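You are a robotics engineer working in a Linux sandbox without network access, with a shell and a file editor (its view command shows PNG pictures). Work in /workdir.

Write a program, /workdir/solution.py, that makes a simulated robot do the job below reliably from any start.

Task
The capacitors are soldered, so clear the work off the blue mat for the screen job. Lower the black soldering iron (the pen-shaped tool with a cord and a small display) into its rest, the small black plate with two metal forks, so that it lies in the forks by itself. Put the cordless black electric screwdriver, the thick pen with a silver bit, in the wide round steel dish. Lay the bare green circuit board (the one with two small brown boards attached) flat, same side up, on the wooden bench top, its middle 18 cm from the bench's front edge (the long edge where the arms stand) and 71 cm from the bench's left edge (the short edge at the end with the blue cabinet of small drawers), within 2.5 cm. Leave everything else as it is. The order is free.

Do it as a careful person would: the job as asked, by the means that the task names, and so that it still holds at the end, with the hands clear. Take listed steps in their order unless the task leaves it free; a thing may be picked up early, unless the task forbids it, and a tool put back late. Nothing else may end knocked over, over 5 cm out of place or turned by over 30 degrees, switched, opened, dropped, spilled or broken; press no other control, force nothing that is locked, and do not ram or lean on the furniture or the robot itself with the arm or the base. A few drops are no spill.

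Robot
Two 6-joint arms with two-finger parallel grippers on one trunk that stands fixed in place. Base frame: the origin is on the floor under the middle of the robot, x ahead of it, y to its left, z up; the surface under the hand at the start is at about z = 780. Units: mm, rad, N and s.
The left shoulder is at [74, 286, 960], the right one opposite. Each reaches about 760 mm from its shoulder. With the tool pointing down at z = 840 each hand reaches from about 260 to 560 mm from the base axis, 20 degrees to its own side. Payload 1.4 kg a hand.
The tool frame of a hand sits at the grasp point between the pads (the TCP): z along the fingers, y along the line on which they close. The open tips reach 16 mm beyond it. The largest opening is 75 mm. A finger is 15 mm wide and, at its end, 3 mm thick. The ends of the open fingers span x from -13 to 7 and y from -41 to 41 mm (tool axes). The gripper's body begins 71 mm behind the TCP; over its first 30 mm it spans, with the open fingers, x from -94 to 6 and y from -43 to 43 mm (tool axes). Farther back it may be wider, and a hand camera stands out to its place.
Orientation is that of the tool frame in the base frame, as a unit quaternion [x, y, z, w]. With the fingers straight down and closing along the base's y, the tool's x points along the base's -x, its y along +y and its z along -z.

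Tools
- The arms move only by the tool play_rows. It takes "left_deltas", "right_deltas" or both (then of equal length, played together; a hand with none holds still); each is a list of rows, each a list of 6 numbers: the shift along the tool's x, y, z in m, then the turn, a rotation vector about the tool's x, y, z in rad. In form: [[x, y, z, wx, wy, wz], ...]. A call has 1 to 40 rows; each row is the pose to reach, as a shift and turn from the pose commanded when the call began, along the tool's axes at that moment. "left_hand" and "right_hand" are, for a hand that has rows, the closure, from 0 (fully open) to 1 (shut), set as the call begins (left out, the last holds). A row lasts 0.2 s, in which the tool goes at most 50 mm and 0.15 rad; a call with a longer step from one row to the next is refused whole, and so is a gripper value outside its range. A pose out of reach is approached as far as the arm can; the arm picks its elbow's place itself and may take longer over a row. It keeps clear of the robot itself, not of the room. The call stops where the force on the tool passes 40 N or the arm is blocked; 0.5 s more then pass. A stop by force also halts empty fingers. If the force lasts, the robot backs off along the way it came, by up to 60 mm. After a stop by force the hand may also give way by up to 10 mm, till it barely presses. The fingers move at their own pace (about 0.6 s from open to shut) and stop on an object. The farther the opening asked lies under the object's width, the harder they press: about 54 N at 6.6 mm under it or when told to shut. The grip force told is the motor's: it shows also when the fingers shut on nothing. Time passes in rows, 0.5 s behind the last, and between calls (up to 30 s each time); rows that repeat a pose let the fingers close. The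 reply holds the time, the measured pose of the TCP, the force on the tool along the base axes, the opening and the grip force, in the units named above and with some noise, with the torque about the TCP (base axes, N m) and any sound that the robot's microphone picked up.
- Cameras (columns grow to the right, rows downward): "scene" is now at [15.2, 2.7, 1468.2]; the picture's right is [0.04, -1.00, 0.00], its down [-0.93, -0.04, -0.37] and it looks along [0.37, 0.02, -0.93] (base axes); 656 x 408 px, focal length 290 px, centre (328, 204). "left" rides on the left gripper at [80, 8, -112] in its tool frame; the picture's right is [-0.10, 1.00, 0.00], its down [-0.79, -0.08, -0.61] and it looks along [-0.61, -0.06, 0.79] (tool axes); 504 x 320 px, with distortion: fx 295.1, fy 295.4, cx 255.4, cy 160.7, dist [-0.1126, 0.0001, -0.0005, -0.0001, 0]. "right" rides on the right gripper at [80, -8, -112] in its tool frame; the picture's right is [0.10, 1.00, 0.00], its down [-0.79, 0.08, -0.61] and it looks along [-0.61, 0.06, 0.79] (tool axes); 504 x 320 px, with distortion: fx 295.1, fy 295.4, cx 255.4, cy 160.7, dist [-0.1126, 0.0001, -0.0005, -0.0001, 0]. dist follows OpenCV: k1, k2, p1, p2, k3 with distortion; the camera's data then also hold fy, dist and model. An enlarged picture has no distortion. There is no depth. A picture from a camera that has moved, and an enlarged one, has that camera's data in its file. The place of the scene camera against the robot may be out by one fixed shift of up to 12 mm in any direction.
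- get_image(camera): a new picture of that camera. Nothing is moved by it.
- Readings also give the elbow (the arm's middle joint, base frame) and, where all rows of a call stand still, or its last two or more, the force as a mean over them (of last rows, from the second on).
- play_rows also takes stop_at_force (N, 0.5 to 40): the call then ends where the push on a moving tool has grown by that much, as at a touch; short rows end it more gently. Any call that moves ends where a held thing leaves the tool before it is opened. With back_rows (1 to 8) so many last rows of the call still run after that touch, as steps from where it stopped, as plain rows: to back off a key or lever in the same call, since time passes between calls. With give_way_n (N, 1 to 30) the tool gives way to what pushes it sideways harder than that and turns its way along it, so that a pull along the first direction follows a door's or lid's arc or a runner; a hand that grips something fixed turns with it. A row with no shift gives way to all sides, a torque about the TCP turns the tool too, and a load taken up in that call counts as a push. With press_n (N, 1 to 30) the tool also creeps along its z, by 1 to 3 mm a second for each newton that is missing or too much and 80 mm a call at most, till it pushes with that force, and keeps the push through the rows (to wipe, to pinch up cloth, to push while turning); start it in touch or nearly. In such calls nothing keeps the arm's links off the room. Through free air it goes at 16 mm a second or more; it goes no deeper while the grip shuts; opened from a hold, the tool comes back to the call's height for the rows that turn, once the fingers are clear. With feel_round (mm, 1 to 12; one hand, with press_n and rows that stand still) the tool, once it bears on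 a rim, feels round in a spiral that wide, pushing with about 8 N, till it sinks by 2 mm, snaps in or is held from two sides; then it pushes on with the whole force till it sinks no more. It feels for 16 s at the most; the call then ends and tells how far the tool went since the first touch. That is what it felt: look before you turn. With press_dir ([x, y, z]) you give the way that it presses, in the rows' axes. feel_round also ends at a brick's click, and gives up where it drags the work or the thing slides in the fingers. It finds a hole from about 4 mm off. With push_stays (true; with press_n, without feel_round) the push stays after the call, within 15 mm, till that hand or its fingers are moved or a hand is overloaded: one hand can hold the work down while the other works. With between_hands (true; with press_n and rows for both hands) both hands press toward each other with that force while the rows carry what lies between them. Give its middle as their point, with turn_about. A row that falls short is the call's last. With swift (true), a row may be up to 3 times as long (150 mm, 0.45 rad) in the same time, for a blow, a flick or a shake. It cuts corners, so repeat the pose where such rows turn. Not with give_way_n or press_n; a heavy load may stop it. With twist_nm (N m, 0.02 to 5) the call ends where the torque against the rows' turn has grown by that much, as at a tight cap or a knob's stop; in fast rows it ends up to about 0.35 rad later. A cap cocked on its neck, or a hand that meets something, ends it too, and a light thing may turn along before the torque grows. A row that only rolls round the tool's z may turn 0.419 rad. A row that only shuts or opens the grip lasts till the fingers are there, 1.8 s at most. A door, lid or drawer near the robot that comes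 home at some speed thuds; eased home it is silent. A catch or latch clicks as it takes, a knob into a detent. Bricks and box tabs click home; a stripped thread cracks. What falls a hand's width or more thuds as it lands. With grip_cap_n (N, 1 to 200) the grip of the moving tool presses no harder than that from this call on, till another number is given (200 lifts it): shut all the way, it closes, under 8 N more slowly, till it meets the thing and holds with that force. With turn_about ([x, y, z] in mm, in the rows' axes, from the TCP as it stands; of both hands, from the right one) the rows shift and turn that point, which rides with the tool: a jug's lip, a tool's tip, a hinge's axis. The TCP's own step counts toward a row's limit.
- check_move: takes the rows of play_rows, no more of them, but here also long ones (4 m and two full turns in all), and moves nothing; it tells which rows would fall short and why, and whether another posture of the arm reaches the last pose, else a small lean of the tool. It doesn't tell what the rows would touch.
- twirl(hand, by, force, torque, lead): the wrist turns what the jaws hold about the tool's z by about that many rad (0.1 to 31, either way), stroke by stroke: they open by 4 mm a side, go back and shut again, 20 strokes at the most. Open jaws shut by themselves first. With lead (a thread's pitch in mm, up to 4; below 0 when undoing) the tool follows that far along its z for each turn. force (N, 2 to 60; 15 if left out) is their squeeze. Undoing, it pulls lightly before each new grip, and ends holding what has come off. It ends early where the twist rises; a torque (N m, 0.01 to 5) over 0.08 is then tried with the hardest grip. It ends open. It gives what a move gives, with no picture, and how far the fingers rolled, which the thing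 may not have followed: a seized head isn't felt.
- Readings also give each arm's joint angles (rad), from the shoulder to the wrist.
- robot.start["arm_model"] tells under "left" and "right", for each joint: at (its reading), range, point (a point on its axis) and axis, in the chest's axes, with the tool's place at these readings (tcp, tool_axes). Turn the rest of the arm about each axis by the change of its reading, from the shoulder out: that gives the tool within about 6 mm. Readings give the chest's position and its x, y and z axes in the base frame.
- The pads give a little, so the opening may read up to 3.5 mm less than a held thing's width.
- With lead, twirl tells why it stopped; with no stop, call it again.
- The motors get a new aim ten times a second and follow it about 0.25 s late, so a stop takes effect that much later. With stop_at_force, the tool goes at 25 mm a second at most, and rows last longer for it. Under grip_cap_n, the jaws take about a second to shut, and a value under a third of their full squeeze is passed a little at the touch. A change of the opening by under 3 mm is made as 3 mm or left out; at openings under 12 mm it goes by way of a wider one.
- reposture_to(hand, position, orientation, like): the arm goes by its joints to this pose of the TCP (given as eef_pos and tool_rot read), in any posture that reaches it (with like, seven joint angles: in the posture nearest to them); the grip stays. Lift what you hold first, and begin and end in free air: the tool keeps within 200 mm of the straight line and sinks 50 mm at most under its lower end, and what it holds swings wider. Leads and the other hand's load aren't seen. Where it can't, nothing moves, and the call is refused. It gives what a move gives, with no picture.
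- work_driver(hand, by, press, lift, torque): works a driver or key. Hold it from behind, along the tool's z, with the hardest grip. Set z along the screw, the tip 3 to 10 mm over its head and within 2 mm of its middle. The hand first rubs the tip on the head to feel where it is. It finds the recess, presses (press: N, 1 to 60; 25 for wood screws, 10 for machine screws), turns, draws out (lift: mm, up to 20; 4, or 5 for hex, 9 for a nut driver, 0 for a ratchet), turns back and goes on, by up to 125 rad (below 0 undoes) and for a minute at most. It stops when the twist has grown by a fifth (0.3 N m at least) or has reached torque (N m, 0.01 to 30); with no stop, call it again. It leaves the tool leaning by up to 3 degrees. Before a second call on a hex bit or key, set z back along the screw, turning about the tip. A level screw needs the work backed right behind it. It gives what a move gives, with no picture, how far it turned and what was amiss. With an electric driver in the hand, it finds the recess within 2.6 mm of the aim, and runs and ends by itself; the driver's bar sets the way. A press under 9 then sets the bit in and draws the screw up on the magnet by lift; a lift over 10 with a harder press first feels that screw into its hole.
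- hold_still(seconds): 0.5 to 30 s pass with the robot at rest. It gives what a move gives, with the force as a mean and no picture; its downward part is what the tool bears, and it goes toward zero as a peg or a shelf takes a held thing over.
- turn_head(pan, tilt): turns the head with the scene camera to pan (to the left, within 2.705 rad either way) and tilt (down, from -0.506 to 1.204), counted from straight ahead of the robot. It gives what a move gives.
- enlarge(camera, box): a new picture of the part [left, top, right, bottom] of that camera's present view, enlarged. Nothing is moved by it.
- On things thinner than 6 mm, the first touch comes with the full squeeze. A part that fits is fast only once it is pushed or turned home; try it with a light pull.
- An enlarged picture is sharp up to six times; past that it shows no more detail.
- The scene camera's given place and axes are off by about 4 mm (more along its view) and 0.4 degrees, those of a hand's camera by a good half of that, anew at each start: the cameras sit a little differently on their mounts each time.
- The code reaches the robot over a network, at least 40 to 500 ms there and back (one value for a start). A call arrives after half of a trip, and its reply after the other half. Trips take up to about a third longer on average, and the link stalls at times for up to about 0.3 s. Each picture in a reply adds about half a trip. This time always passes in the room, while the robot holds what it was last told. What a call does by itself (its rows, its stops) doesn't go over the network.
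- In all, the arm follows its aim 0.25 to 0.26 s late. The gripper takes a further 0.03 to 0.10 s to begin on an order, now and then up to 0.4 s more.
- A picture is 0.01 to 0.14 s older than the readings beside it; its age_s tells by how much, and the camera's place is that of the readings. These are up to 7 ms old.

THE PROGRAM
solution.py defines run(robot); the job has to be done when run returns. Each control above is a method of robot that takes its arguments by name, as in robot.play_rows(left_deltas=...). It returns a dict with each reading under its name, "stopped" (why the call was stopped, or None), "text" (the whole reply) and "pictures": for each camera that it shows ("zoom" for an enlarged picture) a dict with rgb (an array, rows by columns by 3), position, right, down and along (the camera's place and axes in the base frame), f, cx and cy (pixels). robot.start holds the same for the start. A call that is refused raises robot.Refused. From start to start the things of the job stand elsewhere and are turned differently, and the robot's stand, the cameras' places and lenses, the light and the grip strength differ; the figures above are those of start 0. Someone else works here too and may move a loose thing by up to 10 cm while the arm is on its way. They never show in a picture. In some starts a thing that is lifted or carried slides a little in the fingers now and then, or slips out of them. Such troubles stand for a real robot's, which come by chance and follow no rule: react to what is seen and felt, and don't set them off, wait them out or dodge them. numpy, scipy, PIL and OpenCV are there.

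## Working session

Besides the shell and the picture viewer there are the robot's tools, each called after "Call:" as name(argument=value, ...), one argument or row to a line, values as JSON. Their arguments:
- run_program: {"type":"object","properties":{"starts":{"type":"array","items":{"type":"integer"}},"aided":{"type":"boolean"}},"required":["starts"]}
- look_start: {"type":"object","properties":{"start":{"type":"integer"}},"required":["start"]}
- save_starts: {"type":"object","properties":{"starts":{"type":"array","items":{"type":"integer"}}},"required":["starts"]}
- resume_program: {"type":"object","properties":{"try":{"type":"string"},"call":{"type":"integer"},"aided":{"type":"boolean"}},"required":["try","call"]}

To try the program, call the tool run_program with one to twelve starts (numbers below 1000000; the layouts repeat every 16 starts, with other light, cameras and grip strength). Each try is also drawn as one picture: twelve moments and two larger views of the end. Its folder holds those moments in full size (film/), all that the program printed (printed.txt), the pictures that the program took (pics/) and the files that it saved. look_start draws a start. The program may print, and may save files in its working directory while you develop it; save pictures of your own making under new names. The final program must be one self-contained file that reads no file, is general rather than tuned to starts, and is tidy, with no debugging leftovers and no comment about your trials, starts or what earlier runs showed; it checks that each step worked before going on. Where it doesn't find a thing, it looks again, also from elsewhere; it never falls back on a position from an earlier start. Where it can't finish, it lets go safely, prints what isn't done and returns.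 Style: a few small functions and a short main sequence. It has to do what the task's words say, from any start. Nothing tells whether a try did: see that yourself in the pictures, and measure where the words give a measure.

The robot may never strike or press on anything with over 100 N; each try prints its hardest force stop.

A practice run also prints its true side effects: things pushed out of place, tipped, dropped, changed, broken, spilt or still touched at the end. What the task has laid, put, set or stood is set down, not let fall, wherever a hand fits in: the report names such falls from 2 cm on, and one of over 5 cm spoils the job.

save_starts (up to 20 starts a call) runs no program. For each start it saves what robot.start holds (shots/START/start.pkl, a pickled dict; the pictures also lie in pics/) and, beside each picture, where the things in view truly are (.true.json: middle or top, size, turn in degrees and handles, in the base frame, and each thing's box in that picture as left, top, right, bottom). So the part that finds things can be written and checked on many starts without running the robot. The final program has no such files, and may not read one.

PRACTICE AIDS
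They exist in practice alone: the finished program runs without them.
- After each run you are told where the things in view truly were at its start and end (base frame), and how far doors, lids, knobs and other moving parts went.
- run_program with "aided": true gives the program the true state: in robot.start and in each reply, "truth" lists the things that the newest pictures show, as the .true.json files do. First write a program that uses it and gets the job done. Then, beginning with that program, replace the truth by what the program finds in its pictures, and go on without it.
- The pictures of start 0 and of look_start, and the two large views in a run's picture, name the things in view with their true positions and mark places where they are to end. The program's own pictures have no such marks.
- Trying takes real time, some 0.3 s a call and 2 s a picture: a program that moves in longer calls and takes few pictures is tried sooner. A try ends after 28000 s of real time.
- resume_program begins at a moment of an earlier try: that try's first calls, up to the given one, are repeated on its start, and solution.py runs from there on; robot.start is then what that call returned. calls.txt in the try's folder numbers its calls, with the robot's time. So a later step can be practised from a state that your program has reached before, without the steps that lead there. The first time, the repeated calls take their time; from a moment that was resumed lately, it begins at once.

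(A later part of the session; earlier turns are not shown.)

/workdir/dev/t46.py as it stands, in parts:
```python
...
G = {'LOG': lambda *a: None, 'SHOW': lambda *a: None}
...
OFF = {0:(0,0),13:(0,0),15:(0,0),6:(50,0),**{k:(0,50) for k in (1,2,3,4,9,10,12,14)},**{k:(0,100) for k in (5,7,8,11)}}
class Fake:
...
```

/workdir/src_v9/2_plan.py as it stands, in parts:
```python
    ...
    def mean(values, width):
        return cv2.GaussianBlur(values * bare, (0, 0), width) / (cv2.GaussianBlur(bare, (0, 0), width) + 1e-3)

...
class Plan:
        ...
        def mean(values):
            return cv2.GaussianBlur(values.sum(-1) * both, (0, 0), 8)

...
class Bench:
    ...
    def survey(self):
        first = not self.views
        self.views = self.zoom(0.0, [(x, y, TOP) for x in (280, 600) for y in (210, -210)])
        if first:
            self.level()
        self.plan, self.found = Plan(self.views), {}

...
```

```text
truly, at the start (base frame, mm): soldering iron middle [519.0, -50.0, 797.0], turned -89.0 degrees; soldering iron cradle top [410.0, -170.0, 806.0], turned -90.0 degrees; electric screwdriver middle [552.0, -74.0, 790.0], turned -135.0 degrees; steel parts dish middle [263.0, 2.0, 801.0], turned 89.0 degrees; green circuit board middle [560.0, 87.0, 789.0], turned -55.0 degrees; workbench front strip top [305.0, 50.0, 780.0], turned -90.0 degrees; soldering iron rest middle [410.0, -170.0, 802.0], turned -90.0 degrees; brown power board middle [491.0, 115.0, 792.0], turned to -0.0 degrees (shut -12.0, open 35.0); four-wire ribbon middle [508.0, 121.0, 788.0], turned to 0.0 degrees (shut -35.0, open 5.0); brown headphone board middle [520.0, 152.0, 786.0], turned to 0.0 degrees (shut -30.0, open 30.0); wire nippers middle [582.0, -105.0, 786.0], turned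 -90.0 degrees; nippers handle middle [598.0, -141.0, 788.0], turned to -0.0 degrees (shut 0.0, open 21.0); narrow sorting mat middle [610.0, -226.0, 782.0], turned -90.0 degrees; tester key middle [495.0, 316.0, 807.0], slid to -0.0 (shut 0.0, open 2.0); volume wheel middle [591.0, 108.0, 790.0], turned to -0.0 degrees (shut 0.0, open 240.0); tester spring contact middle [476.0, 365.0, 790.0], slid to -0.0 (shut 0.0, open 2.0)
truly, at the end (base frame, mm): soldering iron middle [411.0, -141.0, 812.0], turned -90.0 degrees; soldering iron cradle top [410.0, -170.0, 806.0], turned -90.0 degrees; electric screwdriver middle [278.0, 27.0, 821.0], turned -120.0 degrees; steel parts dish middle [263.0, 2.0, 801.0], turned 89.0 degrees; green circuit board middle [365.0, 193.0, 787.0], turned -56.0 degrees; old 10 F capacitor c9 middle [274.0, 247.0, 789.0], turned -50.0 degrees; old 100 F capacitor c10 middle [309.0, 249.0, 785.0], turned -77.0 degrees; old 100 F capacitor c8 middle [290.0, 228.0, 792.0], turned -50.0 degrees; brown headphone board middle [332.0, 259.0, 784.0], turned to 25.9 degrees (shut -30.0, open 30.0); old 100 F capacitor c11 middle [313.0, 243.0, 785.0], turned -75.0 degrees; brown power board middle [296.0, 222.0, 790.0], turned to 0.0 degrees (shut -12.0, open 35.0); old 33 F capacitor c7 middle [300.0, 216.0, 790.0], turned -50.0 degrees; four-wire ribbon middle [319.0, 228.0, 786.0], turned to -11.9 degrees (shut -35.0, open 5.0); solder wire dispenser middle [476.0, 494.0, 788.0], turned -87.0 degrees; case screw middle [486.0, -360.0, 782.0], turned 180.0 degrees; tweezers leg middle [463.0, 692.0, 783.0], turned to -0.0 degrees (shut 0.0, open 4.0)
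truly, parts that move: brown power board turns from -12 (shut) to 35 (open) degrees: -0 at the start, -0 to -0 on the way, 0 at the end; four-wire ribbon turns from -35 (shut) to 5 (open) degrees: 0 at the start, -11.9 to 0 on the way, -11.9 at the end; brown headphone board turns from -30 (shut) to 30 (open) degrees: 0 at the start, 0 to 25.9 on the way, 25.9 at the end; nippers handle turns from 0 (shut) to 21 (open) degrees: -0 at the start, -0 to -0 on the way, -0 at the end; tester key slides from 0 (shut) to 2 (open) mm: -0 at the start, -0 to -0 on the way, -0 at the end; volume wheel turns from 0 (shut) to 240 (open) degrees: -0 at the start, -0 to -0 on the way, 0 at the end; tester spring contact slides from 0 (shut) to 2 (open) mm: -0 at the start, -0 to -0 on the way, -0 at the end; handheld battery drawer slides from 0 (shut) to 58 (open) mm: 0.1 at the start, 0.1 to 0.1 on the way, 0.1 at the end

start 3007: the program ran to its end; ended at 630 s after 369 calls; force stops 0; side effects: none; picture: runs/033_start3007/film.png
truly, at the start (base frame, mm): soldering iron middle [519.0, -100.0, 797.0], turned -89.0 degrees; soldering iron cradle top [410.0, -220.0, 806.0], turned -90.0 degrees; electric screwdriver middle [552.0, -124.0, 790.0], turned -135.0 degrees; steel parts dish middle [285.0, -35.0, 801.0], turned 165.0 degrees; green circuit board middle [560.0, 37.0, 789.0], turned -55.0 degrees; workbench front strip top [305.0, 0.0, 780.0], turned -90.0 degrees; soldering iron rest middle [410.0, -220.0, 802.0], turned -90.0 degrees; brown power board middle [491.0, 65.0, 792.0], turned to -0.0 degrees (shut -12.0, open 35.0); four-wire ribbon middle [508.0, 71.0, 788.0], turned to 0.0 degrees (shut -35.0, open 5.0); brown headphone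 board middle [520.0, 102.0, 786.0], turned to 0.0 degrees (shut -30.0, open 30.0); wire nippers middle [582.0, -155.0, 786.0], turned -90.0 degrees; nippers handle middle [598.0, -191.0, 788.0], turned to -0.0 degrees (shut 0.0, open 21.0); narrow sorting mat middle [610.0, -276.0, 782.0], turned -90.0 degrees; tester key middle [495.0, 266.0, 807.0], slid to -0.0 (shut 0.0, open 2.0); tester spring contact middle [476.0, 315.0, 790.0], slid to -0.0 (shut 0.0, open 2.0); volume wheel middle [591.0, 58.0, 790.0], turned to -0.0 degrees (shut 0.0, open 240.0)
truly, at the end (base frame, mm): soldering iron middle [409.0, -192.0, 812.0], turned -90.0 degrees; soldering iron cradle top [410.0, -220.0, 806.0], turned -90.0 degrees; electric screwdriver middle [336.0, 29.0, 821.0], turned -122.0 degrees; steel parts dish middle [326.0, 4.0, 801.0], turned 169.0 degrees; green circuit board middle [366.0, 142.0, 787.0], turned -55.0 degrees; workbench front strip top [305.0, 0.0, 780.0], turned -90.0 degrees; iron temperature key middle [409.0, -267.0, 817.0], slid to -0.0 (shut 0.0, open 1.0); solder wire dispenser middle [476.0, 444.0, 788.0], turned -87.0 degrees; case screw middle [486.0, -410.0, 782.0], turned 180.0 degrees; tweezers leg middle [463.0, 642.0, 783.0], turned to -0.0 degrees (shut 0.0, open 4.0); tweezers middle [468.0, 631.0, 783.0], turned -86.0 degrees; brown headphone board middle [328.0, 207.0, 784.0], turned to 0.7 degrees (shut -30.0, open 30.0); iron heat key middle [409.0, -216.0, 817.0], slid to -0.0 (shut 0.0, open 1.0); brown power board middle [297.0, 170.0, 790.0], turned to 0.0 degrees (shut -12.0, open 35.0); handheld back shell middle [540.0, -550.0, 803.0], turned -90.0 degrees; handheld battery drawer middle [540.0, -482.0, 788.0], slid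 to 0.1 (shut 0.0, open 58.0)
truly, parts that move: brown power board turns from -12 (shut) to 35 (open) degrees: -0 at the start, -0 to -0 on the way, 0 at the end; four-wire ribbon turns from -35 (shut) to 5 (open) degrees: 0 at the start, -2.7 to 0 on the way, -2.7 at the end; brown headphone board turns from -30 (shut) to 30 (open) degrees: 0 at the start, 0 to 0.7 on the way, 0.7 at the end; nippers handle turns from 0 (shut) to 21 (open) degrees: -0 at the start, -0 to -0 on the way, -0 at the end; tester key slides from 0 (shut) to 2 (open) mm: -0 at the start, -0 to -0 on the way, -0 at the end; tester spring contact slides from 0 (shut) to 2 (open) mm: -0 at the start, -0 to -0 on the way, -0 at the end; volume wheel turns from 0 (shut) to 240 (open) degrees: -0 at the start, -0 to -0 on the way, 0 at the end; handheld battery drawer slides from 0 (shut) to 58 (open) mm: 0.1 at the start, 0.1 to 0.1 on the way, 0.1 at the end
Could not put the screwdriver in the dish yet: the move was stopped (stopped in row 4 (right hand): the held thing left the tool; the commanded pose is now the measured one).
Could not put the screwdriver in the dish yet: the fingers met something on their way down.
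Could not put the screwdriver in the dish yet: the move was stopped (stopped in row 10 (right hand): the held thing left the tool; the commanded pose is now the measured one).

start 3008: the program ran to its end; ended at 242 s after 144 calls; force stops 0; side effects: none; picture: runs/033_start3008/film.png
truly, at the start (base frame, mm): soldering iron middle [519.0, -100.0, 797.0], turned -89.0 degrees; soldering iron cradle top [410.0, -220.0, 806.0], turned -90.0 degrees; electric screwdriver middle [552.0, -124.0, 790.0], turned -135.0 degrees; steel parts dish middle [344.0, -48.0, 801.0], turned 120.0 degrees; green circuit board middle [560.0, 37.0, 789.0], turned -55.0 degrees; workbench front strip top [305.0, 0.0, 780.0], turned -90.0 degrees; soldering iron rest middle [410.0, -220.0, 802.0], turned -90.0 degrees; brown power board middle [491.0, 65.0, 792.0], turned to -0.0 degrees (shut -12.0, open 35.0); four-wire ribbon middle [508.0, 71.0, 788.0], turned to 0.0 degrees (shut -35.0, open 5.0); brown headphone board middle [520.0, 102.0, 786.0], turned to 0.0 degrees (shut -30.0, open 30.0); wire nippers middle [582.0, -155.0, 786.0], turned -90.0 degrees; nippers handle middle [598.0, -191.0, 788.0], turned to -0.0 degrees (shut 0.0, open 21.0); narrow sorting mat middle [610.0, -276.0, 782.0], turned -90.0 degrees; handheld battery drawer middle [540.0, -482.0, 788.0], slid to 0.1 (shut 0.0, open 58.0); volume wheel middle [591.0, 58.0, 790.0], turned to -0.0 degrees (shut 0.0, open 240.0); parts tester middle [514.0, 290.0, 793.0], turned -90.0 degrees
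truly, at the end (base frame, mm): soldering iron middle [410.0, -205.0, 812.0], turned -91.0 degrees; soldering iron cradle top [410.0, -220.0, 806.0], turned -90.0 degrees; electric screwdriver middle [362.0, -28.0, 821.0], turned -135.0 degrees; steel parts dish middle [344.0, -48.0, 801.0], turned 121.0 degrees; green circuit board middle [365.0, 143.0, 787.0], turned -55.0 degrees; workbench front strip top [305.0, 0.0, 780.0], turned -90.0 degrees; solder wire dispenser middle [476.0, 444.0, 788.0], turned -87.0 degrees; tweezers leg middle [463.0, 642.0, 783.0], turned to -0.0 degrees (shut 0.0, open 4.0); case screw middle [486.0, -410.0, 782.0], turned 180.0 degrees; brown headphone board middle [328.0, 208.0, 784.0], turned to 0.7 degrees (shut -30.0, open 30.0); tweezers middle [468.0, 631.0, 783.0], turned -86.0 degrees; brown power board middle [296.0, 171.0, 790.0], turned to -0.0 degrees (shut -12.0, open 35.0); four-wire ribbon middle [315.0, 178.0, 786.0], turned to -4.1 degrees (shut -35.0, open 5.0); handheld back shell middle [540.0, -550.0, 803.0], turned -90.0 degrees; handheld battery drawer middle [540.0, -482.0, 788.0], slid to 0.1 (shut 0.0, open 58.0); soldering iron rest middle [410.0, -220.0, 802.0], turned -90.0 degrees
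truly, parts that move: brown power board turns from -12 (shut) to 35 (open) degrees: -0 at the start, -0 to -0 on the way, -0 at the end; four-wire ribbon turns from -35 (shut) to 5 (open) degrees: 0 at the start, -4.2 to 0.3 on the way, -4.1 at the end; brown headphone board turns from -30 (shut) to 30 (open) degrees: 0 at the start, 0 to 0.7 on the way, 0.7 at the end; nippers handle turns from 0 (shut) to 21 (open) degrees: -0 at the start, -0 to -0 on the way, -0 at the end; handheld battery drawer slides from 0 (shut) to 58 (open) mm: 0.1 at the start, 0.1 to 0.1 on the way, 0.1 at the end; volume wheel turns from 0 (shut) to 240 (open) degrees: -0 at the start, -0 to -0 on the way, 0 at the end; desoldering gun switch turns from -12 (shut) to 12 (open) degrees: -12 at the start, -12 to -12 on the way, -12 at the end; tweezers leg turns from 0 (shut) to 4 (open) degrees: -0 at the start, -0 to -0 on the way, -0 at the end

start 3009: the program ran to its end; ended at 220 s after 147 calls; force stops 0; side effects: none; picture: runs/033_start3009/film.png
truly, at the start (base frame, mm): soldering iron middle [519.0, -50.0, 797.0], turned -89.0 degrees; soldering iron cradle top [410.0, -170.0, 806.0], turned -90.0 degrees; electric screwdriver middle [552.0, -74.0, 790.0], turned -135.0 degrees; steel parts dish middle [265.0, 17.0, 801.0], turned 162.0 degrees; green circuit board middle [560.0, 87.0, 789.0], turned -55.0 degrees; workbench front strip top [305.0, 50.0, 780.0], turned -90.0 degrees; soldering iron rest middle [410.0, -170.0, 802.0], turned -90.0 degrees; brown power board middle [491.0, 115.0, 792.0], turned to -0.0 degrees (shut -12.0, open 35.0); four-wire ribbon middle [508.0, 121.0, 788.0], turned to 0.0 degrees (shut -35.0, open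 5.0); brown headphone board middle [520.0, 152.0, 786.0], turned to 0.0 degrees (shut -30.0, open 30.0); wire nippers middle [582.0, -105.0, 786.0], turned -90.0 degrees; nippers handle middle [598.0, -141.0, 788.0], turned to -0.0 degrees (shut 0.0, open 21.0); narrow sorting mat middle [610.0, -226.0, 782.0], turned -90.0 degrees; tester key middle [495.0, 316.0, 807.0], slid to -0.0 (shut 0.0, open 2.0); volume wheel middle [591.0, 108.0, 790.0], turned to -0.0 degrees (shut 0.0, open 240.0); tester spring contact middle [476.0, 365.0, 790.0], slid to -0.0 (shut 0.0, open 2.0)
truly, at the end (base frame, mm): soldering iron middle [411.0, -143.0, 812.0], turned -90.0 degrees; soldering iron cradle top [410.0, -170.0, 806.0], turned -90.0 degrees; electric screwdriver middle [285.0, 39.0, 821.0], turned -135.0 degrees; steel parts dish middle [265.0, 17.0, 801.0], turned 162.0 degrees; green circuit board middle [363.0, 193.0, 787.0], turned -55.0 degrees; old 10 F capacitor c9 middle [271.0, 245.0, 789.0], turned -49.0 degrees; old 100 F capacitor c10 middle [303.0, 251.0, 785.0], turned -84.0 degrees; old 100 F capacitor c11 middle [306.0, 244.0, 785.0], turned -83.0 degrees; old 100 F capacitor c8 middle [287.0, 227.0, 792.0], turned -49.0 degrees; brown headphone board middle [327.0, 258.0, 784.0], turned to 12.5 degrees (shut -30.0, open 30.0); brown power board middle [294.0, 220.0, 790.0], turned to 0.0 degrees (shut -12.0, open 35.0); old 33 F capacitor c7 middle [297.0, 215.0, 790.0], turned -49.0 degrees; four-wire ribbon middle [314.0, 227.0, 786.0], turned to -7.5 degrees (shut -35.0, open 5.0); solder wire dispenser middle [476.0, 494.0, 788.0], turned -87.0 degrees; old 10 F capacitor c4 middle [333.0, 172.0, 786.0], turned -55.0 degrees; volume wheel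 middle [394.0, 214.0, 788.0], turned to 0.0 degrees (shut 0.0, open 240.0)
truly, parts that move: brown power board turns from -12 (shut) to 35 (open) degrees: -0 at the start, -0 to -0 on the way, 0 at the end; four-wire ribbon turns from -35 (shut) to 5 (open) degrees: 0 at the start, -7.6 to 0 on the way, -7.5 at the end; brown headphone board turns from -30 (shut) to 30 (open) degrees: 0 at the start, 0 to 12.5 on the way, 12.5 at the end; nippers handle turns from 0 (shut) to 21 (open) degrees: -0 at the start, -0 to -0 on the way, -0 at the end; tester key slides from 0 (shut) to 2 (open) mm: -0 at the start, -0 to -0 on the way, -0 at the end; volume wheel turns from 0 (shut) to 240 (open) degrees: -0 at the start, -0 to -0 on the way, 0 at the end; tester spring contact slides from 0 (shut) to 2 (open) mm: -0 at the start, -0 to -0 on the way, -0 at the end; handheld battery drawer slides from 0 (shut) to 58 (open) mm: 0.1 at the start, 0.1 to 0.1 on the way, 0.1 at the end

start 3010: the program ran to its end; ended at 297 s after 170 calls; force stops 0; side effects: none; picture: runs/033_start3010/film.png
truly, at the start (base frame, mm): soldering iron middle [519.0, -50.0, 797.0], turned -89.0 degrees; soldering iron cradle top [410.0, -170.0, 806.0], turned -90.0 degrees; electric screwdriver middle [552.0, -74.0, 790.0], turned -135.0 degrees; steel parts dish middle [259.0, -62.0, 801.0], turned 135.0 degrees; green circuit board middle [560.0, 87.0, 789.0], turned -55.0 degrees; workbench front strip top [305.0, 50.0, 780.0], turned -90.0 degrees; soldering iron rest middle [410.0, -170.0, 802.0], turned -90.0 degrees; brown power board middle [491.0, 115.0, 792.0], turned to -0.0 degrees (shut -12.0, open 35.0); four-wire ribbon middle [508.0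, 121.0, 788.0], turned to 0.0 degrees (shut -35.0, open 5.0); brown headphone board middle [520.0, 152.0, 786.0], turned to 0.0 degrees (shut -30.0, open 30.0); wire nippers middle [582.0, -105.0, 786.0], turned -90.0 degrees; nippers handle middle [598.0, -141.0, 788.0], turned to -0.0 degrees (shut 0.0, open 21.0); tester key middle [495.0, 316.0, 807.0], slid to -0.0 (shut 0.0, open 2.0); narrow sorting mat middle [610.0, -226.0, 782.0], turned -90.0 degrees; volume wheel middle [591.0, 108.0, 790.0], turned to -0.0 degrees (shut 0.0, open 240.0); tester spring contact middle [476.0, 365.0, 790.0], slid to -0.0 (shut 0.0, open 2.0)
truly, at the end (base frame, mm): soldering iron middle [409.0, -141.0, 812.0], turned -90.0 degrees; soldering iron cradle top [410.0, -170.0, 806.0], turned -90.0 degrees; electric screwdriver middle [276.0, -33.0, 821.0], turned -120.0 degrees; steel parts dish middle [259.0, -62.0, 801.0], turned 135.0 degrees; green circuit board middle [365.0, 189.0, 787.0], turned -55.0 degrees; workbench front strip top [305.0, 50.0, 780.0], turned -90.0 degrees; old 10 F capacitor c9 middle [274.0, 243.0, 789.0], turned -50.0 degrees; old 100 F capacitor c10 middle [304.0, 250.0, 785.0], turned -89.0 degrees; old 100 F capacitor c11 middle [306.0, 243.0, 785.0], turned -90.0 degrees; brown headphone board middle [329.0, 254.0, 784.0], turned to 2.9 degrees (shut -30.0, open 30.0); old 100 F capacitor c8 middle [290.0, 224.0, 792.0], turned -50.0 degrees; brown power board middle [296.0, 217.0, 790.0], turned to -0.2 degrees (shut -12.0, open 35.0); four-wire ribbon middle [315.0, 224.0, 786.0], turned to -4.1 degrees (shut -35.0, open 5.0); old 33 F capacitor c7 middle [300.0, 212.0, 790.0], turned -50.0 degrees; solder wire dispenser middle [476.0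, 494.0, 788.0], turned -87.0 degrees; tweezers leg middle [463.0, 692.0, 783.0], turned to -0.0 degrees (shut 0.0, open 4.0)
truly, parts that move: brown power board turns from -12 (shut) to 35 (open) degrees: -0 at the start, -0.2 to -0 on the way, -0.2 at the end; four-wire ribbon turns from -35 (shut) to 5 (open) degrees: 0 at the start, -4.1 to 0 on the way, -4.1 at the end; brown headphone board turns from -30 (shut) to 30 (open) degrees: 0 at the start, -2.7 to 2.9 on the way, 2.9 at the end; nippers handle turns from 0 (shut) to 21 (open) degrees: -0 at the start, -0 to -0 on the way, -0 at the end; tester key slides from 0 (shut) to 2 (open) mm: -0 at the start, -0 to -0 on the way, -0 at the end; volume wheel turns from 0 (shut) to 240 (open) degrees: -0 at the start, -0 to -0 on the way, 0 at the end; tester spring contact slides from 0 (shut) to 2 (open) mm: -0 at the start, -0 to -0 on the way, -0 at the end; handheld battery drawer slides from 0 (shut) to 58 (open) mm: 0.1 at the start, 0.1 to 0.1 on the way, 0.1 at the end
Could not put the screwdriver in the dish yet: it may have been moved along its length.

start 3011: the program ran to its end; ended at 270 s after 148 calls; force stops 0; side effects: none; picture: runs/033_start3011/film.png
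truly, at the start (base frame, mm): soldering iron middle [519.0, -50.0, 797.0], turned -89.0 degrees; soldering iron cradle top [410.0, -170.0, 806.0], turned -90.0 degrees; electric screwdriver middle [552.0, -74.0, 790.0], turned -135.0 degrees; steel parts dish middle [323.0, -4.0, 801.0], turned -89.0 degrees; green circuit board middle [560.0, 87.0, 789.0], turned -55.0 degrees; workbench front strip top [305.0, 50.0, 780.0], turned -90.0 degrees; soldering iron rest middle [410.0, -170.0, 802.0], turned -90.0 degrees; brown power board middle [491.0, 115.0, 792.0], turned to -0.0 degrees (shut -12.0, open 35.0); four-wire ribbon middle [508.0, 121.0, 788.0], turned to 0.0 degrees (shut -35.0, open 5.0); brown headphone board middle [520.0, 152.0, 786.0], turned to 0.0 degrees (shut -30.0, open 30.0); wire nippers middle [582.0, -105.0, 786.0], turned -90.0 degrees; nippers handle middle [598.0, -141.0, 788.0], turned to -0.0 degrees (shut 0.0, open 21.0); narrow sorting mat middle [610.0, -226.0, 782.0], turned -90.0 degrees; volume wheel middle [591.0, 108.0, 790.0], turned to -0.0 degrees (shut 0.0, open 240.0); tester spring contact middle [476.0, 365.0, 790.0], slid to -0.0 (shut 0.0, open 2.0); parts tester middle [514.0, 340.0, 793.0], turned -90.0 degrees
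truly, at the end (base frame, mm): soldering iron middle [410.0, -145.0, 812.0], turned -90.0 degrees; soldering iron cradle top [410.0, -170.0, 806.0], turned -90.0 degrees; electric screwdriver middle [344.0, 18.0, 821.0], turned -134.0 degrees; steel parts dish middle [323.0, -4.0, 801.0], turned -89.0 degrees; green circuit board middle [364.0, 195.0, 787.0], turned -55.0 degrees; workbench front strip top [305.0, 50.0, 780.0], turned -90.0 degrees; old 10 F capacitor c9 middle [274.0, 249.0, 789.0], turned -50.0 degrees; old 100 F capacitor c10 middle [300.0, 257.0, 785.0], turned -77.0 degrees; old 100 F capacitor c11 middle [302.0, 250.0, 785.0], turned -76.0 degrees; brown headphone board middle [325.0, 260.0, 784.0], turned to -5.7 degrees (shut -30.0, open 30.0); old 100 F capacitor c8 middle [290.0, 230.0, 792.0], turned -50.0 degrees; brown power board middle [296.0, 223.0, 790.0], turned to -0.9 degrees (shut -12.0, open 35.0); four-wire ribbon middle [313.0, 229.0, 786.0], turned to 0.2 degrees (shut -35.0, open 5.0); solder wire dispenser middle [476.0, 494.0, 788.0], turned -87.0 degrees; old 33 F capacitor c7 middle [299.0, 218.0, 790.0], turned -50.0 degrees; tweezers leg middle [463.0, 692.0, 783.0], turned to -0.0 degrees (shut 0.0, open 4.0)
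truly, parts that move: brown power board turns from -12 (shut) to 35 (open) degrees: -0 at the start, -0.9 to -0 on the way, -0.9 at the end; four-wire ribbon turns from -35 (shut) to 5 (open) degrees: 0 at the start, -0.1 to 1.1 on the way, 0.2 at the end; brown headphone board turns from -30 (shut) to 30 (open) degrees: 0 at the start, -5.7 to 0 on the way, -5.7 at the end; nippers handle turns from 0 (shut) to 21 (open) degrees: -0 at the start, -0 to -0 on the way, -0 at the end; volume wheel turns from 0 (shut) to 240 (open) degrees: -0 at the start, -0 to -0 on the way, 0 at the end; tester spring contact slides from 0 (shut) to 2 (open) mm: -0 at the start, -0 to -0 on the way, -0 at the end; handheld battery drawer slides from 0 (shut) to 58 (open) mm: 0.1 at the start, 0 to 0.1 on the way, 0 at the end; desoldering gun switch turns from -12 (shut) to 12 (open) degrees: -12 at the start, -12 to -12 on the way, -12 at the end
```

View /workdir/runs/033_start3007/film.png

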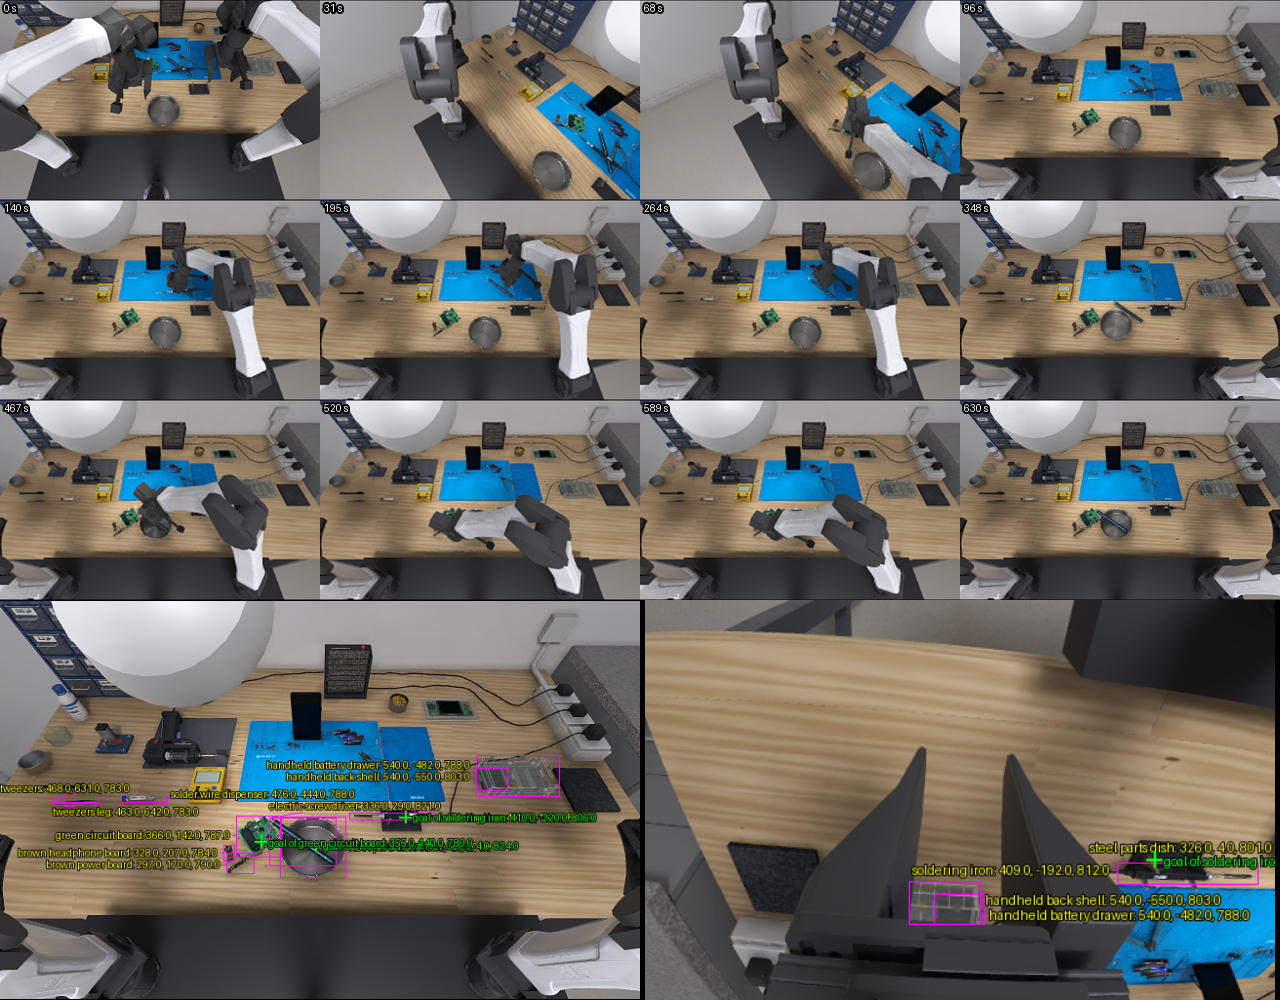

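View /workdir/runs/033_start3000/film.png

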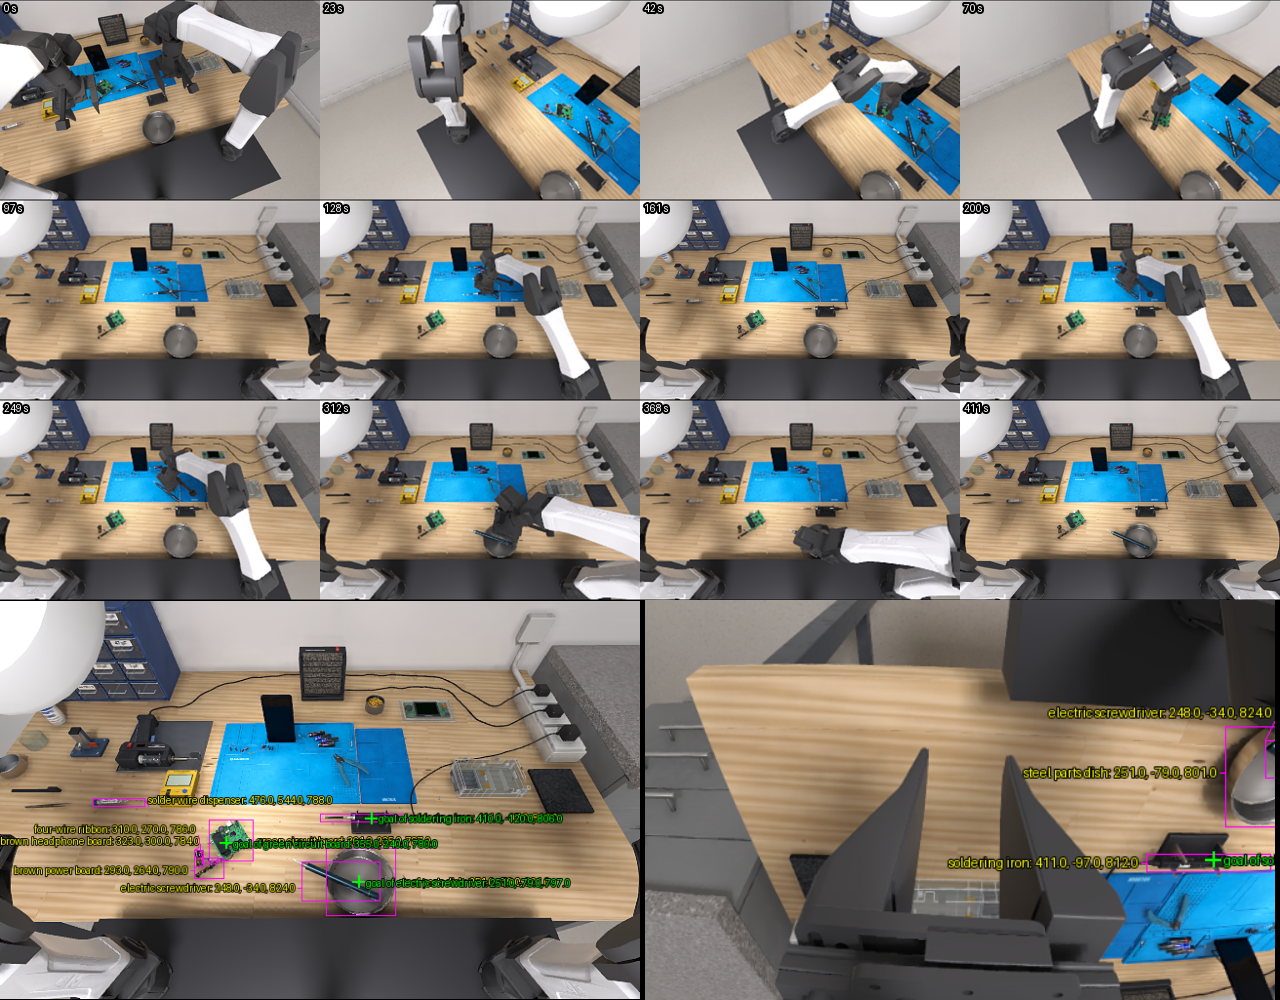

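```bash
cd /workdir && ls runs/033_start3007 runs/033_start3007/film; ls runs/033_start3007/pics | grep png | tr '\n' ' '; echo; cat dev/pics.py; head -3 runs/033_start3007/calls.txt | cut -c1-200
```

```text
runs/033_start3007:
calls.txt
film
film.png
pics
printed.txt
solution.py

runs/033_start3007/film:
00_0s.png
01_31s.png
02_68s.png
03_96s.png
04_140s.png
05_195s.png
06_264s.png
07_348s.png
08_467s.png
09_520s.png
10_589s.png
11_630s.png
000_left.png 000_right.png 000_scene.png 004_right.png 008_left.png 010_scene.png 011_zoom.png 012_zoom.png 013_zoom.png 014_zoom.png 017_scene.png 018_zoom.png 026_right.png 033_right.png 049_right.png 070_scene.png 071_zoom.png 072_zoom.png 073_zoom.png 074_zoom.png 082_right.png 089_right.png 102_right.png 122_scene.png 123_zoom.png 124_zoom.png 125_zoom.png 126_zoom.png 133_right.png 140_right.png 164_scene.png 165_zoom.png 166_zoom.png 167_zoom.png 168_zoom.png 175_right.png 181_right.png 197_scene.png 198_zoom.png 199_zoom.png 200_zoom.png 201_zoom.png 208_right.png 214_right.png 236_scene.png 237_zoom.png 238_zoom.png 239_zoom.png 240_zoom.png 247_right.png 253_right.png 266_right.png 283_scene.png 284_zoom.png 285_zoom.png 286_zoom.png 287_zoom.png 293_right.png 298_right.png 314_right.png 328_scene.png 329_zoom.png 330_zoom.png 331_zoom.png 332_zoom.png 338_right.png 342_right.png 353_right.png 367_scene.png 368_zoom.png 369_zoom.png 370_zoom.png 371_zoom.png 377_right.png 381_right.png 393_right.png 408_scene.png 409_zoom.png 410_zoom.png 411_zoom.png 412_zoom.png 
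import sys,cv2,glob,numpy as np
r=sys.argv[1]; ims=[]
for n in sys.argv[2:]:
    f=glob.glob(r+'/pics/%03d_*.png'%int(n))[0]; im=cv2.imread(f); im=cv2.resize(im,(640,400),interpolation=cv2.INTER_CUBIC)
    cv2.putText(im,f.split('/')[-1],(4,18),0,.6,(0,0,255),2); ims.append(im)
while len(ims)%2: ims.append(ims[0]*0)
cv2.imwrite('/workdir/v/a.png',np.vstack([np.hstack(ims[i:i+2]) for i in range(0,len(ims),2)]))
1 2.3 s play_rows
2 6.0 s play_rows
3 6.2 s get_image
```

```bash
cd /workdir && python3 dev/pics.py runs/033_start3007 199 208 214 238 247 266 && sed -n '190,215p' runs/033_start3007/calls.txt | tr '\n' ';'; cat runs/033_start3007/printed.txt
```

```text
190 321.2 s play_rows;191 323.9 s play_rows;192 325.7 s play_rows;193 327.7 s play_rows;194 330.9 s play_rows;195 332.0 s play_rows;196 333.5 s play_rows;197 335.0 s play_rows;198 336.6 s play_rows;199 338.5 s play_rows;200 342.8 s play_rows;201 346.5 s play_rows;202 347.7 s turn_head;203 348.0 s get_image;204 348.3 s enlarge;205 348.6 s enlarge;206 348.9 s enlarge;207 349.3 s enlarge;208 357.3 s check_move;209 357.6 s check_move;210 361.3 s play_rows;211 365.1 s play_rows;212 366.4 s play_rows;213 366.6 s get_image;214 367.9 s check_move;215 368.1 s check_move;Could not put the screwdriver in the dish yet: the move was stopped (stopped in row 4 (right hand): the held thing left the tool; the commanded pose is now the measured one).
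Could not put the screwdriver in the dish yet: the fingers met something on their way down.
Could not put the screwdriver in the dish yet: the move was stopped (stopped in row 10 (right hand): the held thing left the tool; the commanded pose is now the measured one).
```

View /workdir/v/a.png

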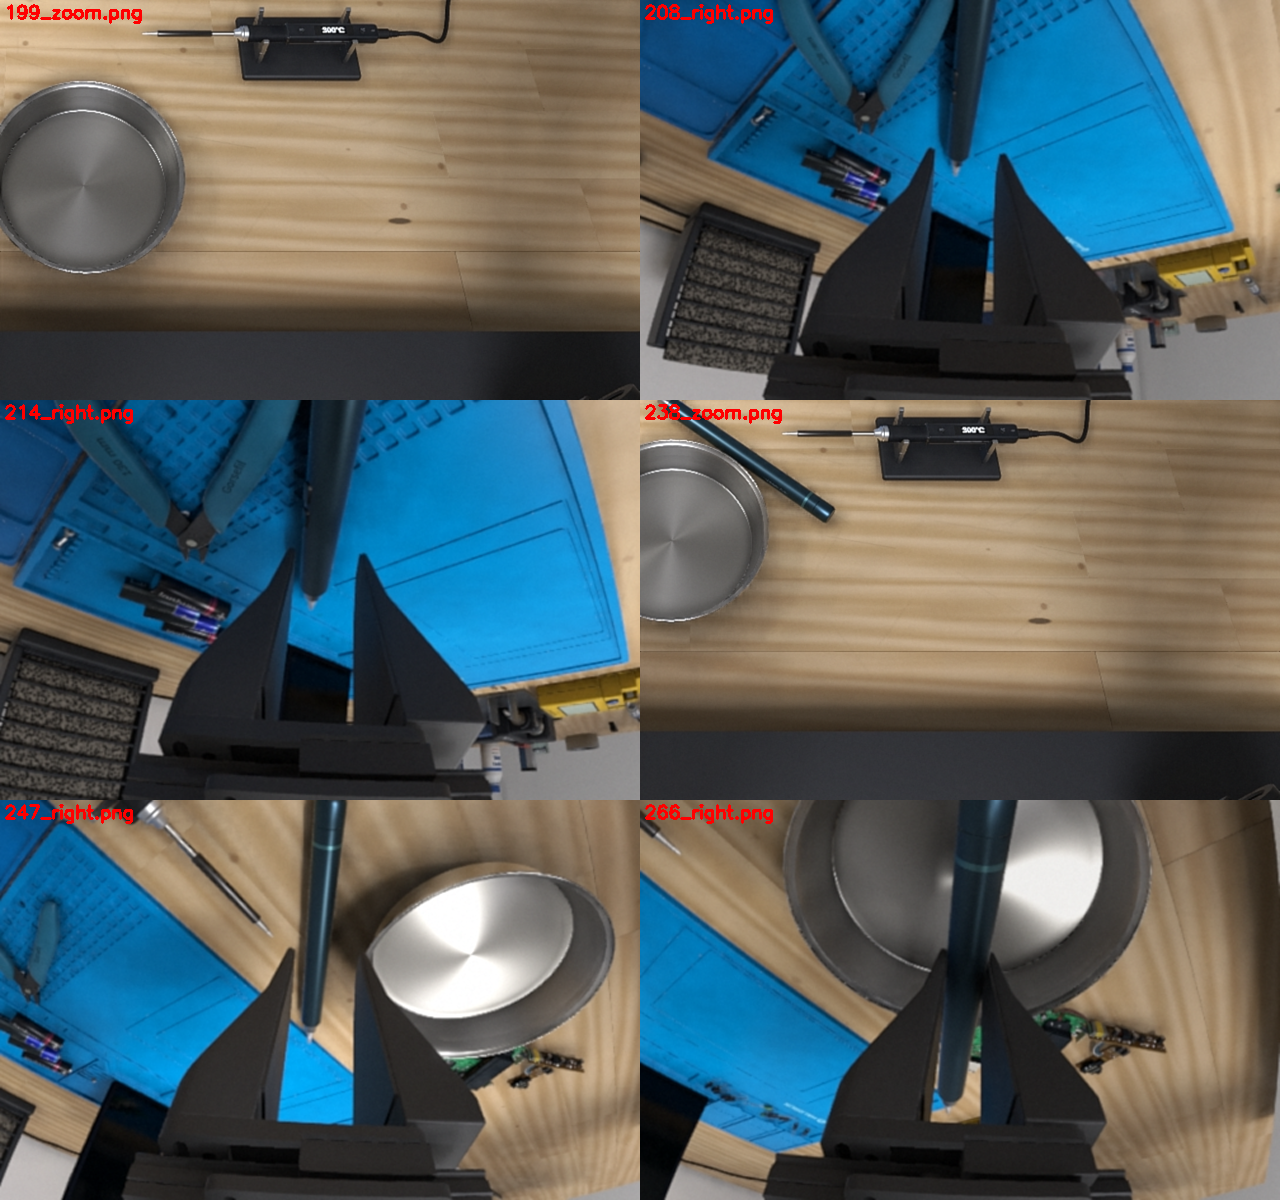

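```bash
cd /workdir && cat dev/t46.py; python3 dev/t46.py runs/033_start30{00,01,03,04,05,07,08,10} 2>&1 | tail -12
```

```text
"""offline: spot and final board as the program sees them"""
import sys, glob, os, re, json, numpy as np
sys.path.insert(0, '/workdir/dev'); import util
from multiprocessing import Pool
src = ''.join(open(f).read() for f in sorted(glob.glob('/workdir/src/*.py')))
G = {'LOG': lambda *a: None, 'SHOW': lambda *a: None}
exec(src, G)
OFF = {0:(0,0),13:(0,0),15:(0,0),6:(50,0),**{k:(0,50) for k in (1,2,3,4,9,10,12,14)},**{k:(0,100) for k in (5,7,8,11)}}
class Fake:
    def __init__(s, d):
        s.scenes = sorted(glob.glob(d + '/pics/*_scene.png')); s.zooms = sorted(glob.glob(d + '/pics/*_zoom.png'))
        s.start = {'pictures': {'scene': util.load(s.scenes.pop(0))}}
    def turn_head(s, **k): pass
    def get_image(s, camera): return {'pictures': {'scene': util.load(s.scenes.pop(0))}}
    def enlarge(s, **k): return {'pictures': {'zoom': util.load(s.zooms.pop(0))}}
def one(d):
    n = int(d.split('start')[1]); off = np.array(OFF[n % 16])
    out = []
    G['LOG'] = lambda *a: out.append(a)
    r = Fake(d); b = G['Bench'](r); b.survey()
    b0 = b.find(G['BOARD']); rest = b.find(G['REST'])
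    goals = G['board_goals'](b, b0)
    sp = [a for a in out if a[0] == 'spot'][0]; mat = [a for a in out if a[0] == 'mat'][0]
    b.survey(); b1 = b.find(G['BOARD'])
    f = lambda v: ' '.join('%6.1f' % x for x in np.ravel(v))
    return f"{n} L{n%16:2d} spot-goal {f(b.spot - off - (355,140))} | board0 {f(b0[:2,3]-off-(560,37))} rest {f(rest[:2,3]-off-(410,-220))} | goal-spot {f(goals[0][:2,3]-b.spot)} | end-spot {f(b1[:2,3]-b.spot) if b1 is not None else None} | front {f(sp[2][[0,2]]-off[0])} left {f(sp[3][[1,3]]-off[1])} | mat {f(mat[1][2])} {f(mat[2])}"
if __name__ == '__main__':
    with Pool(8) as p:
        for l in p.imap(one, sys.argv[1:]): print(l)
3000 L 8 spot-goal    6.0   -8.3 | board0   -0.5   -3.7 rest    0.8   -3.8 | goal-spot    0.0    0.0 | end-spot   -0.2   -0.9 | front  181.0  181.0 left  842.8  840.6 | mat  782.1   -0.1   -0.5
3001 L 9 spot-goal    5.8    8.2 | board0   -1.9   13.5 rest   -0.4   13.5 | goal-spot    0.0    0.0 | end-spot    2.8   -0.3 | front  180.0  181.1 left  859.1  856.6 | mat  791.5    0.3   -0.0
3003 L11 spot-goal   -0.4   -2.7 | board0   -7.5   -1.2 rest   -7.3   -0.6 | goal-spot    0.0    0.0 | end-spot    2.9    0.3 | front  171.2  175.4 left  847.4  844.7 | mat  794.9   -0.1    0.2
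3004 L12 spot-goal   11.2    0.1 | board0    4.0    4.4 rest    5.1    3.9 | goal-spot    0.0    0.0 | end-spot    3.7   -0.2 | front  185.4  186.5 left  850.8  848.7 | mat  784.8   -0.2   -0.0
3005 L13 spot-goal   -4.9   -3.5 | board0  -11.7   -1.1 rest  -12.6   -0.0 | goal-spot    0.0    0.0 | end-spot    0.1   -2.3 | front  165.6  172.2 left  847.0  842.1 | mat  791.1    0.2   -0.6
3007 L15 spot-goal    7.8   10.3 | board0    0.9   13.6 rest    2.0   13.2 | goal-spot    0.0    0.0 | end-spot    3.5    4.6 | front  183.1  182.7 left  861.4  859.5 | mat  787.3   -0.0    0.0
3008 L 0 spot-goal   -2.5    6.5 | board0   -8.1    8.7 rest   -7.7    8.6 | goal-spot    0.0    0.0 | end-spot    4.3    5.3 | front  170.5  173.4 left  857.3  854.1 | mat  784.6    0.1   -0.1
3010 L 2 spot-goal    2.0    7.0 | board0   -4.4   12.6 rest   -3.1   12.4 | goal-spot    0.0    0.0 | end-spot    3.4    3.9 | front  176.9  177.0 left  857.3  856.7 | mat  788.4    0.1   -0.0
```

```bash
cd /workdir && cat > dev/t49.py <<'EOF'
import sys; sys.argv=[sys.argv[0]]
exec(open('/workdir/dev/t46.py').read().split("def one")[0])
import cv2
ims=[]
for n,dx,dy in ((3000,.8,-3.8),(3004,5.1,3.9),(3005,-12.6,0),(3010,-3.1,12.4)):
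    d='/workdir/runs/033_start%d'%n; off=np.array(OFF[n%16])
    r=Fake(d); b=G['Bench'](r); b.survey()
    x0=175+off[0]+dx
    pts=G['grid']((x0-30,x0+30),(-200,200),0.25,780.)[:, ::10]
    im,_=G['from_above'](b.views,pts)
    print(n,[(int(x-x0),tuple(im[i].mean(0).astype(int).tolist())) for i,x in enumerate(pts[:,0,0]) if i%8==0 and -9<x-x0<13])
    im=im.clip(0,255).astype(np.uint8)[::-1,:,::-1].copy(); cv2.line(im,(0,120),(60,120),(0,0,255),1); ims.append(im)
cv2.imwrite('/workdir/v/a.png',cv2.resize(np.hstack(ims),None,fx=1.5,fy=1.5))
EOF
python3 dev/t49.py
```

```text
3000 [(-8, (56, 56, 57)), (-6, (56, 55, 56)), (-4, (56, 55, 56)), (-2, (56, 55, 56)), (0, (56, 55, 56)), (2, (55, 54, 55)), (4, (56, 54, 55)), (6, (48, 39, 30)), (8, (54, 44, 32)), (10, (54, 44, 31)), (12, (62, 51, 38))]
3004 [(-8, (55, 54, 55)), (-6, (55, 54, 55)), (-4, (55, 53, 55)), (-2, (54, 53, 55)), (0, (54, 53, 55)), (2, (54, 53, 54)), (4, (54, 53, 54)), (6, (51, 43, 36)), (8, (55, 44, 32)), (10, (55, 44, 32)), (12, (55, 44, 31))]
3005 [(-8, (54, 53, 54)), (-6, (54, 53, 54)), (-4, (54, 53, 54)), (-2, (53, 53, 54)), (0, (53, 53, 54)), (2, (53, 52, 53)), (4, (55, 53, 53)), (6, (63, 55, 46)), (8, (61, 50, 37)), (10, (57, 46, 33)), (12, (58, 47, 33))]
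3010 [(-8, (57, 57, 59)), (-6, (57, 57, 59)), (-4, (57, 57, 59)), (-2, (56, 56, 58)), (0, (56, 56, 58)), (2, (56, 56, 58)), (4, (59, 56, 55)), (6, (60, 49, 37)), (8, (59, 49, 36)), (10, (60, 49, 36)), (12, (61, 49, 36))]
```

View /workdir/v/a.png

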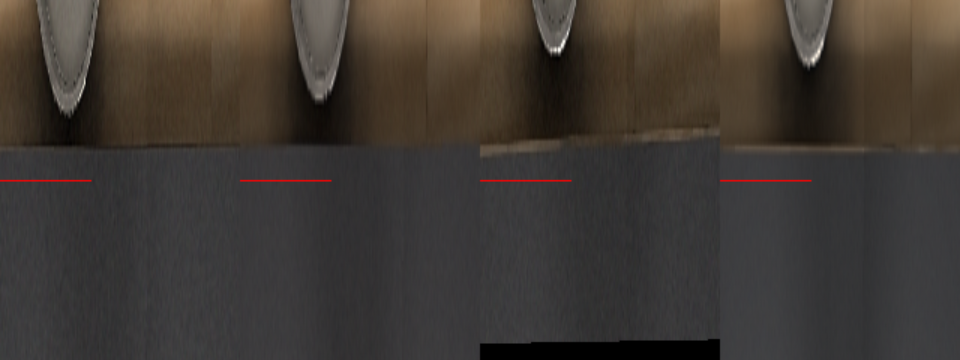

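```bash
cd /workdir && cmp solution.py final_v3.py
```

```text
(no output)
```

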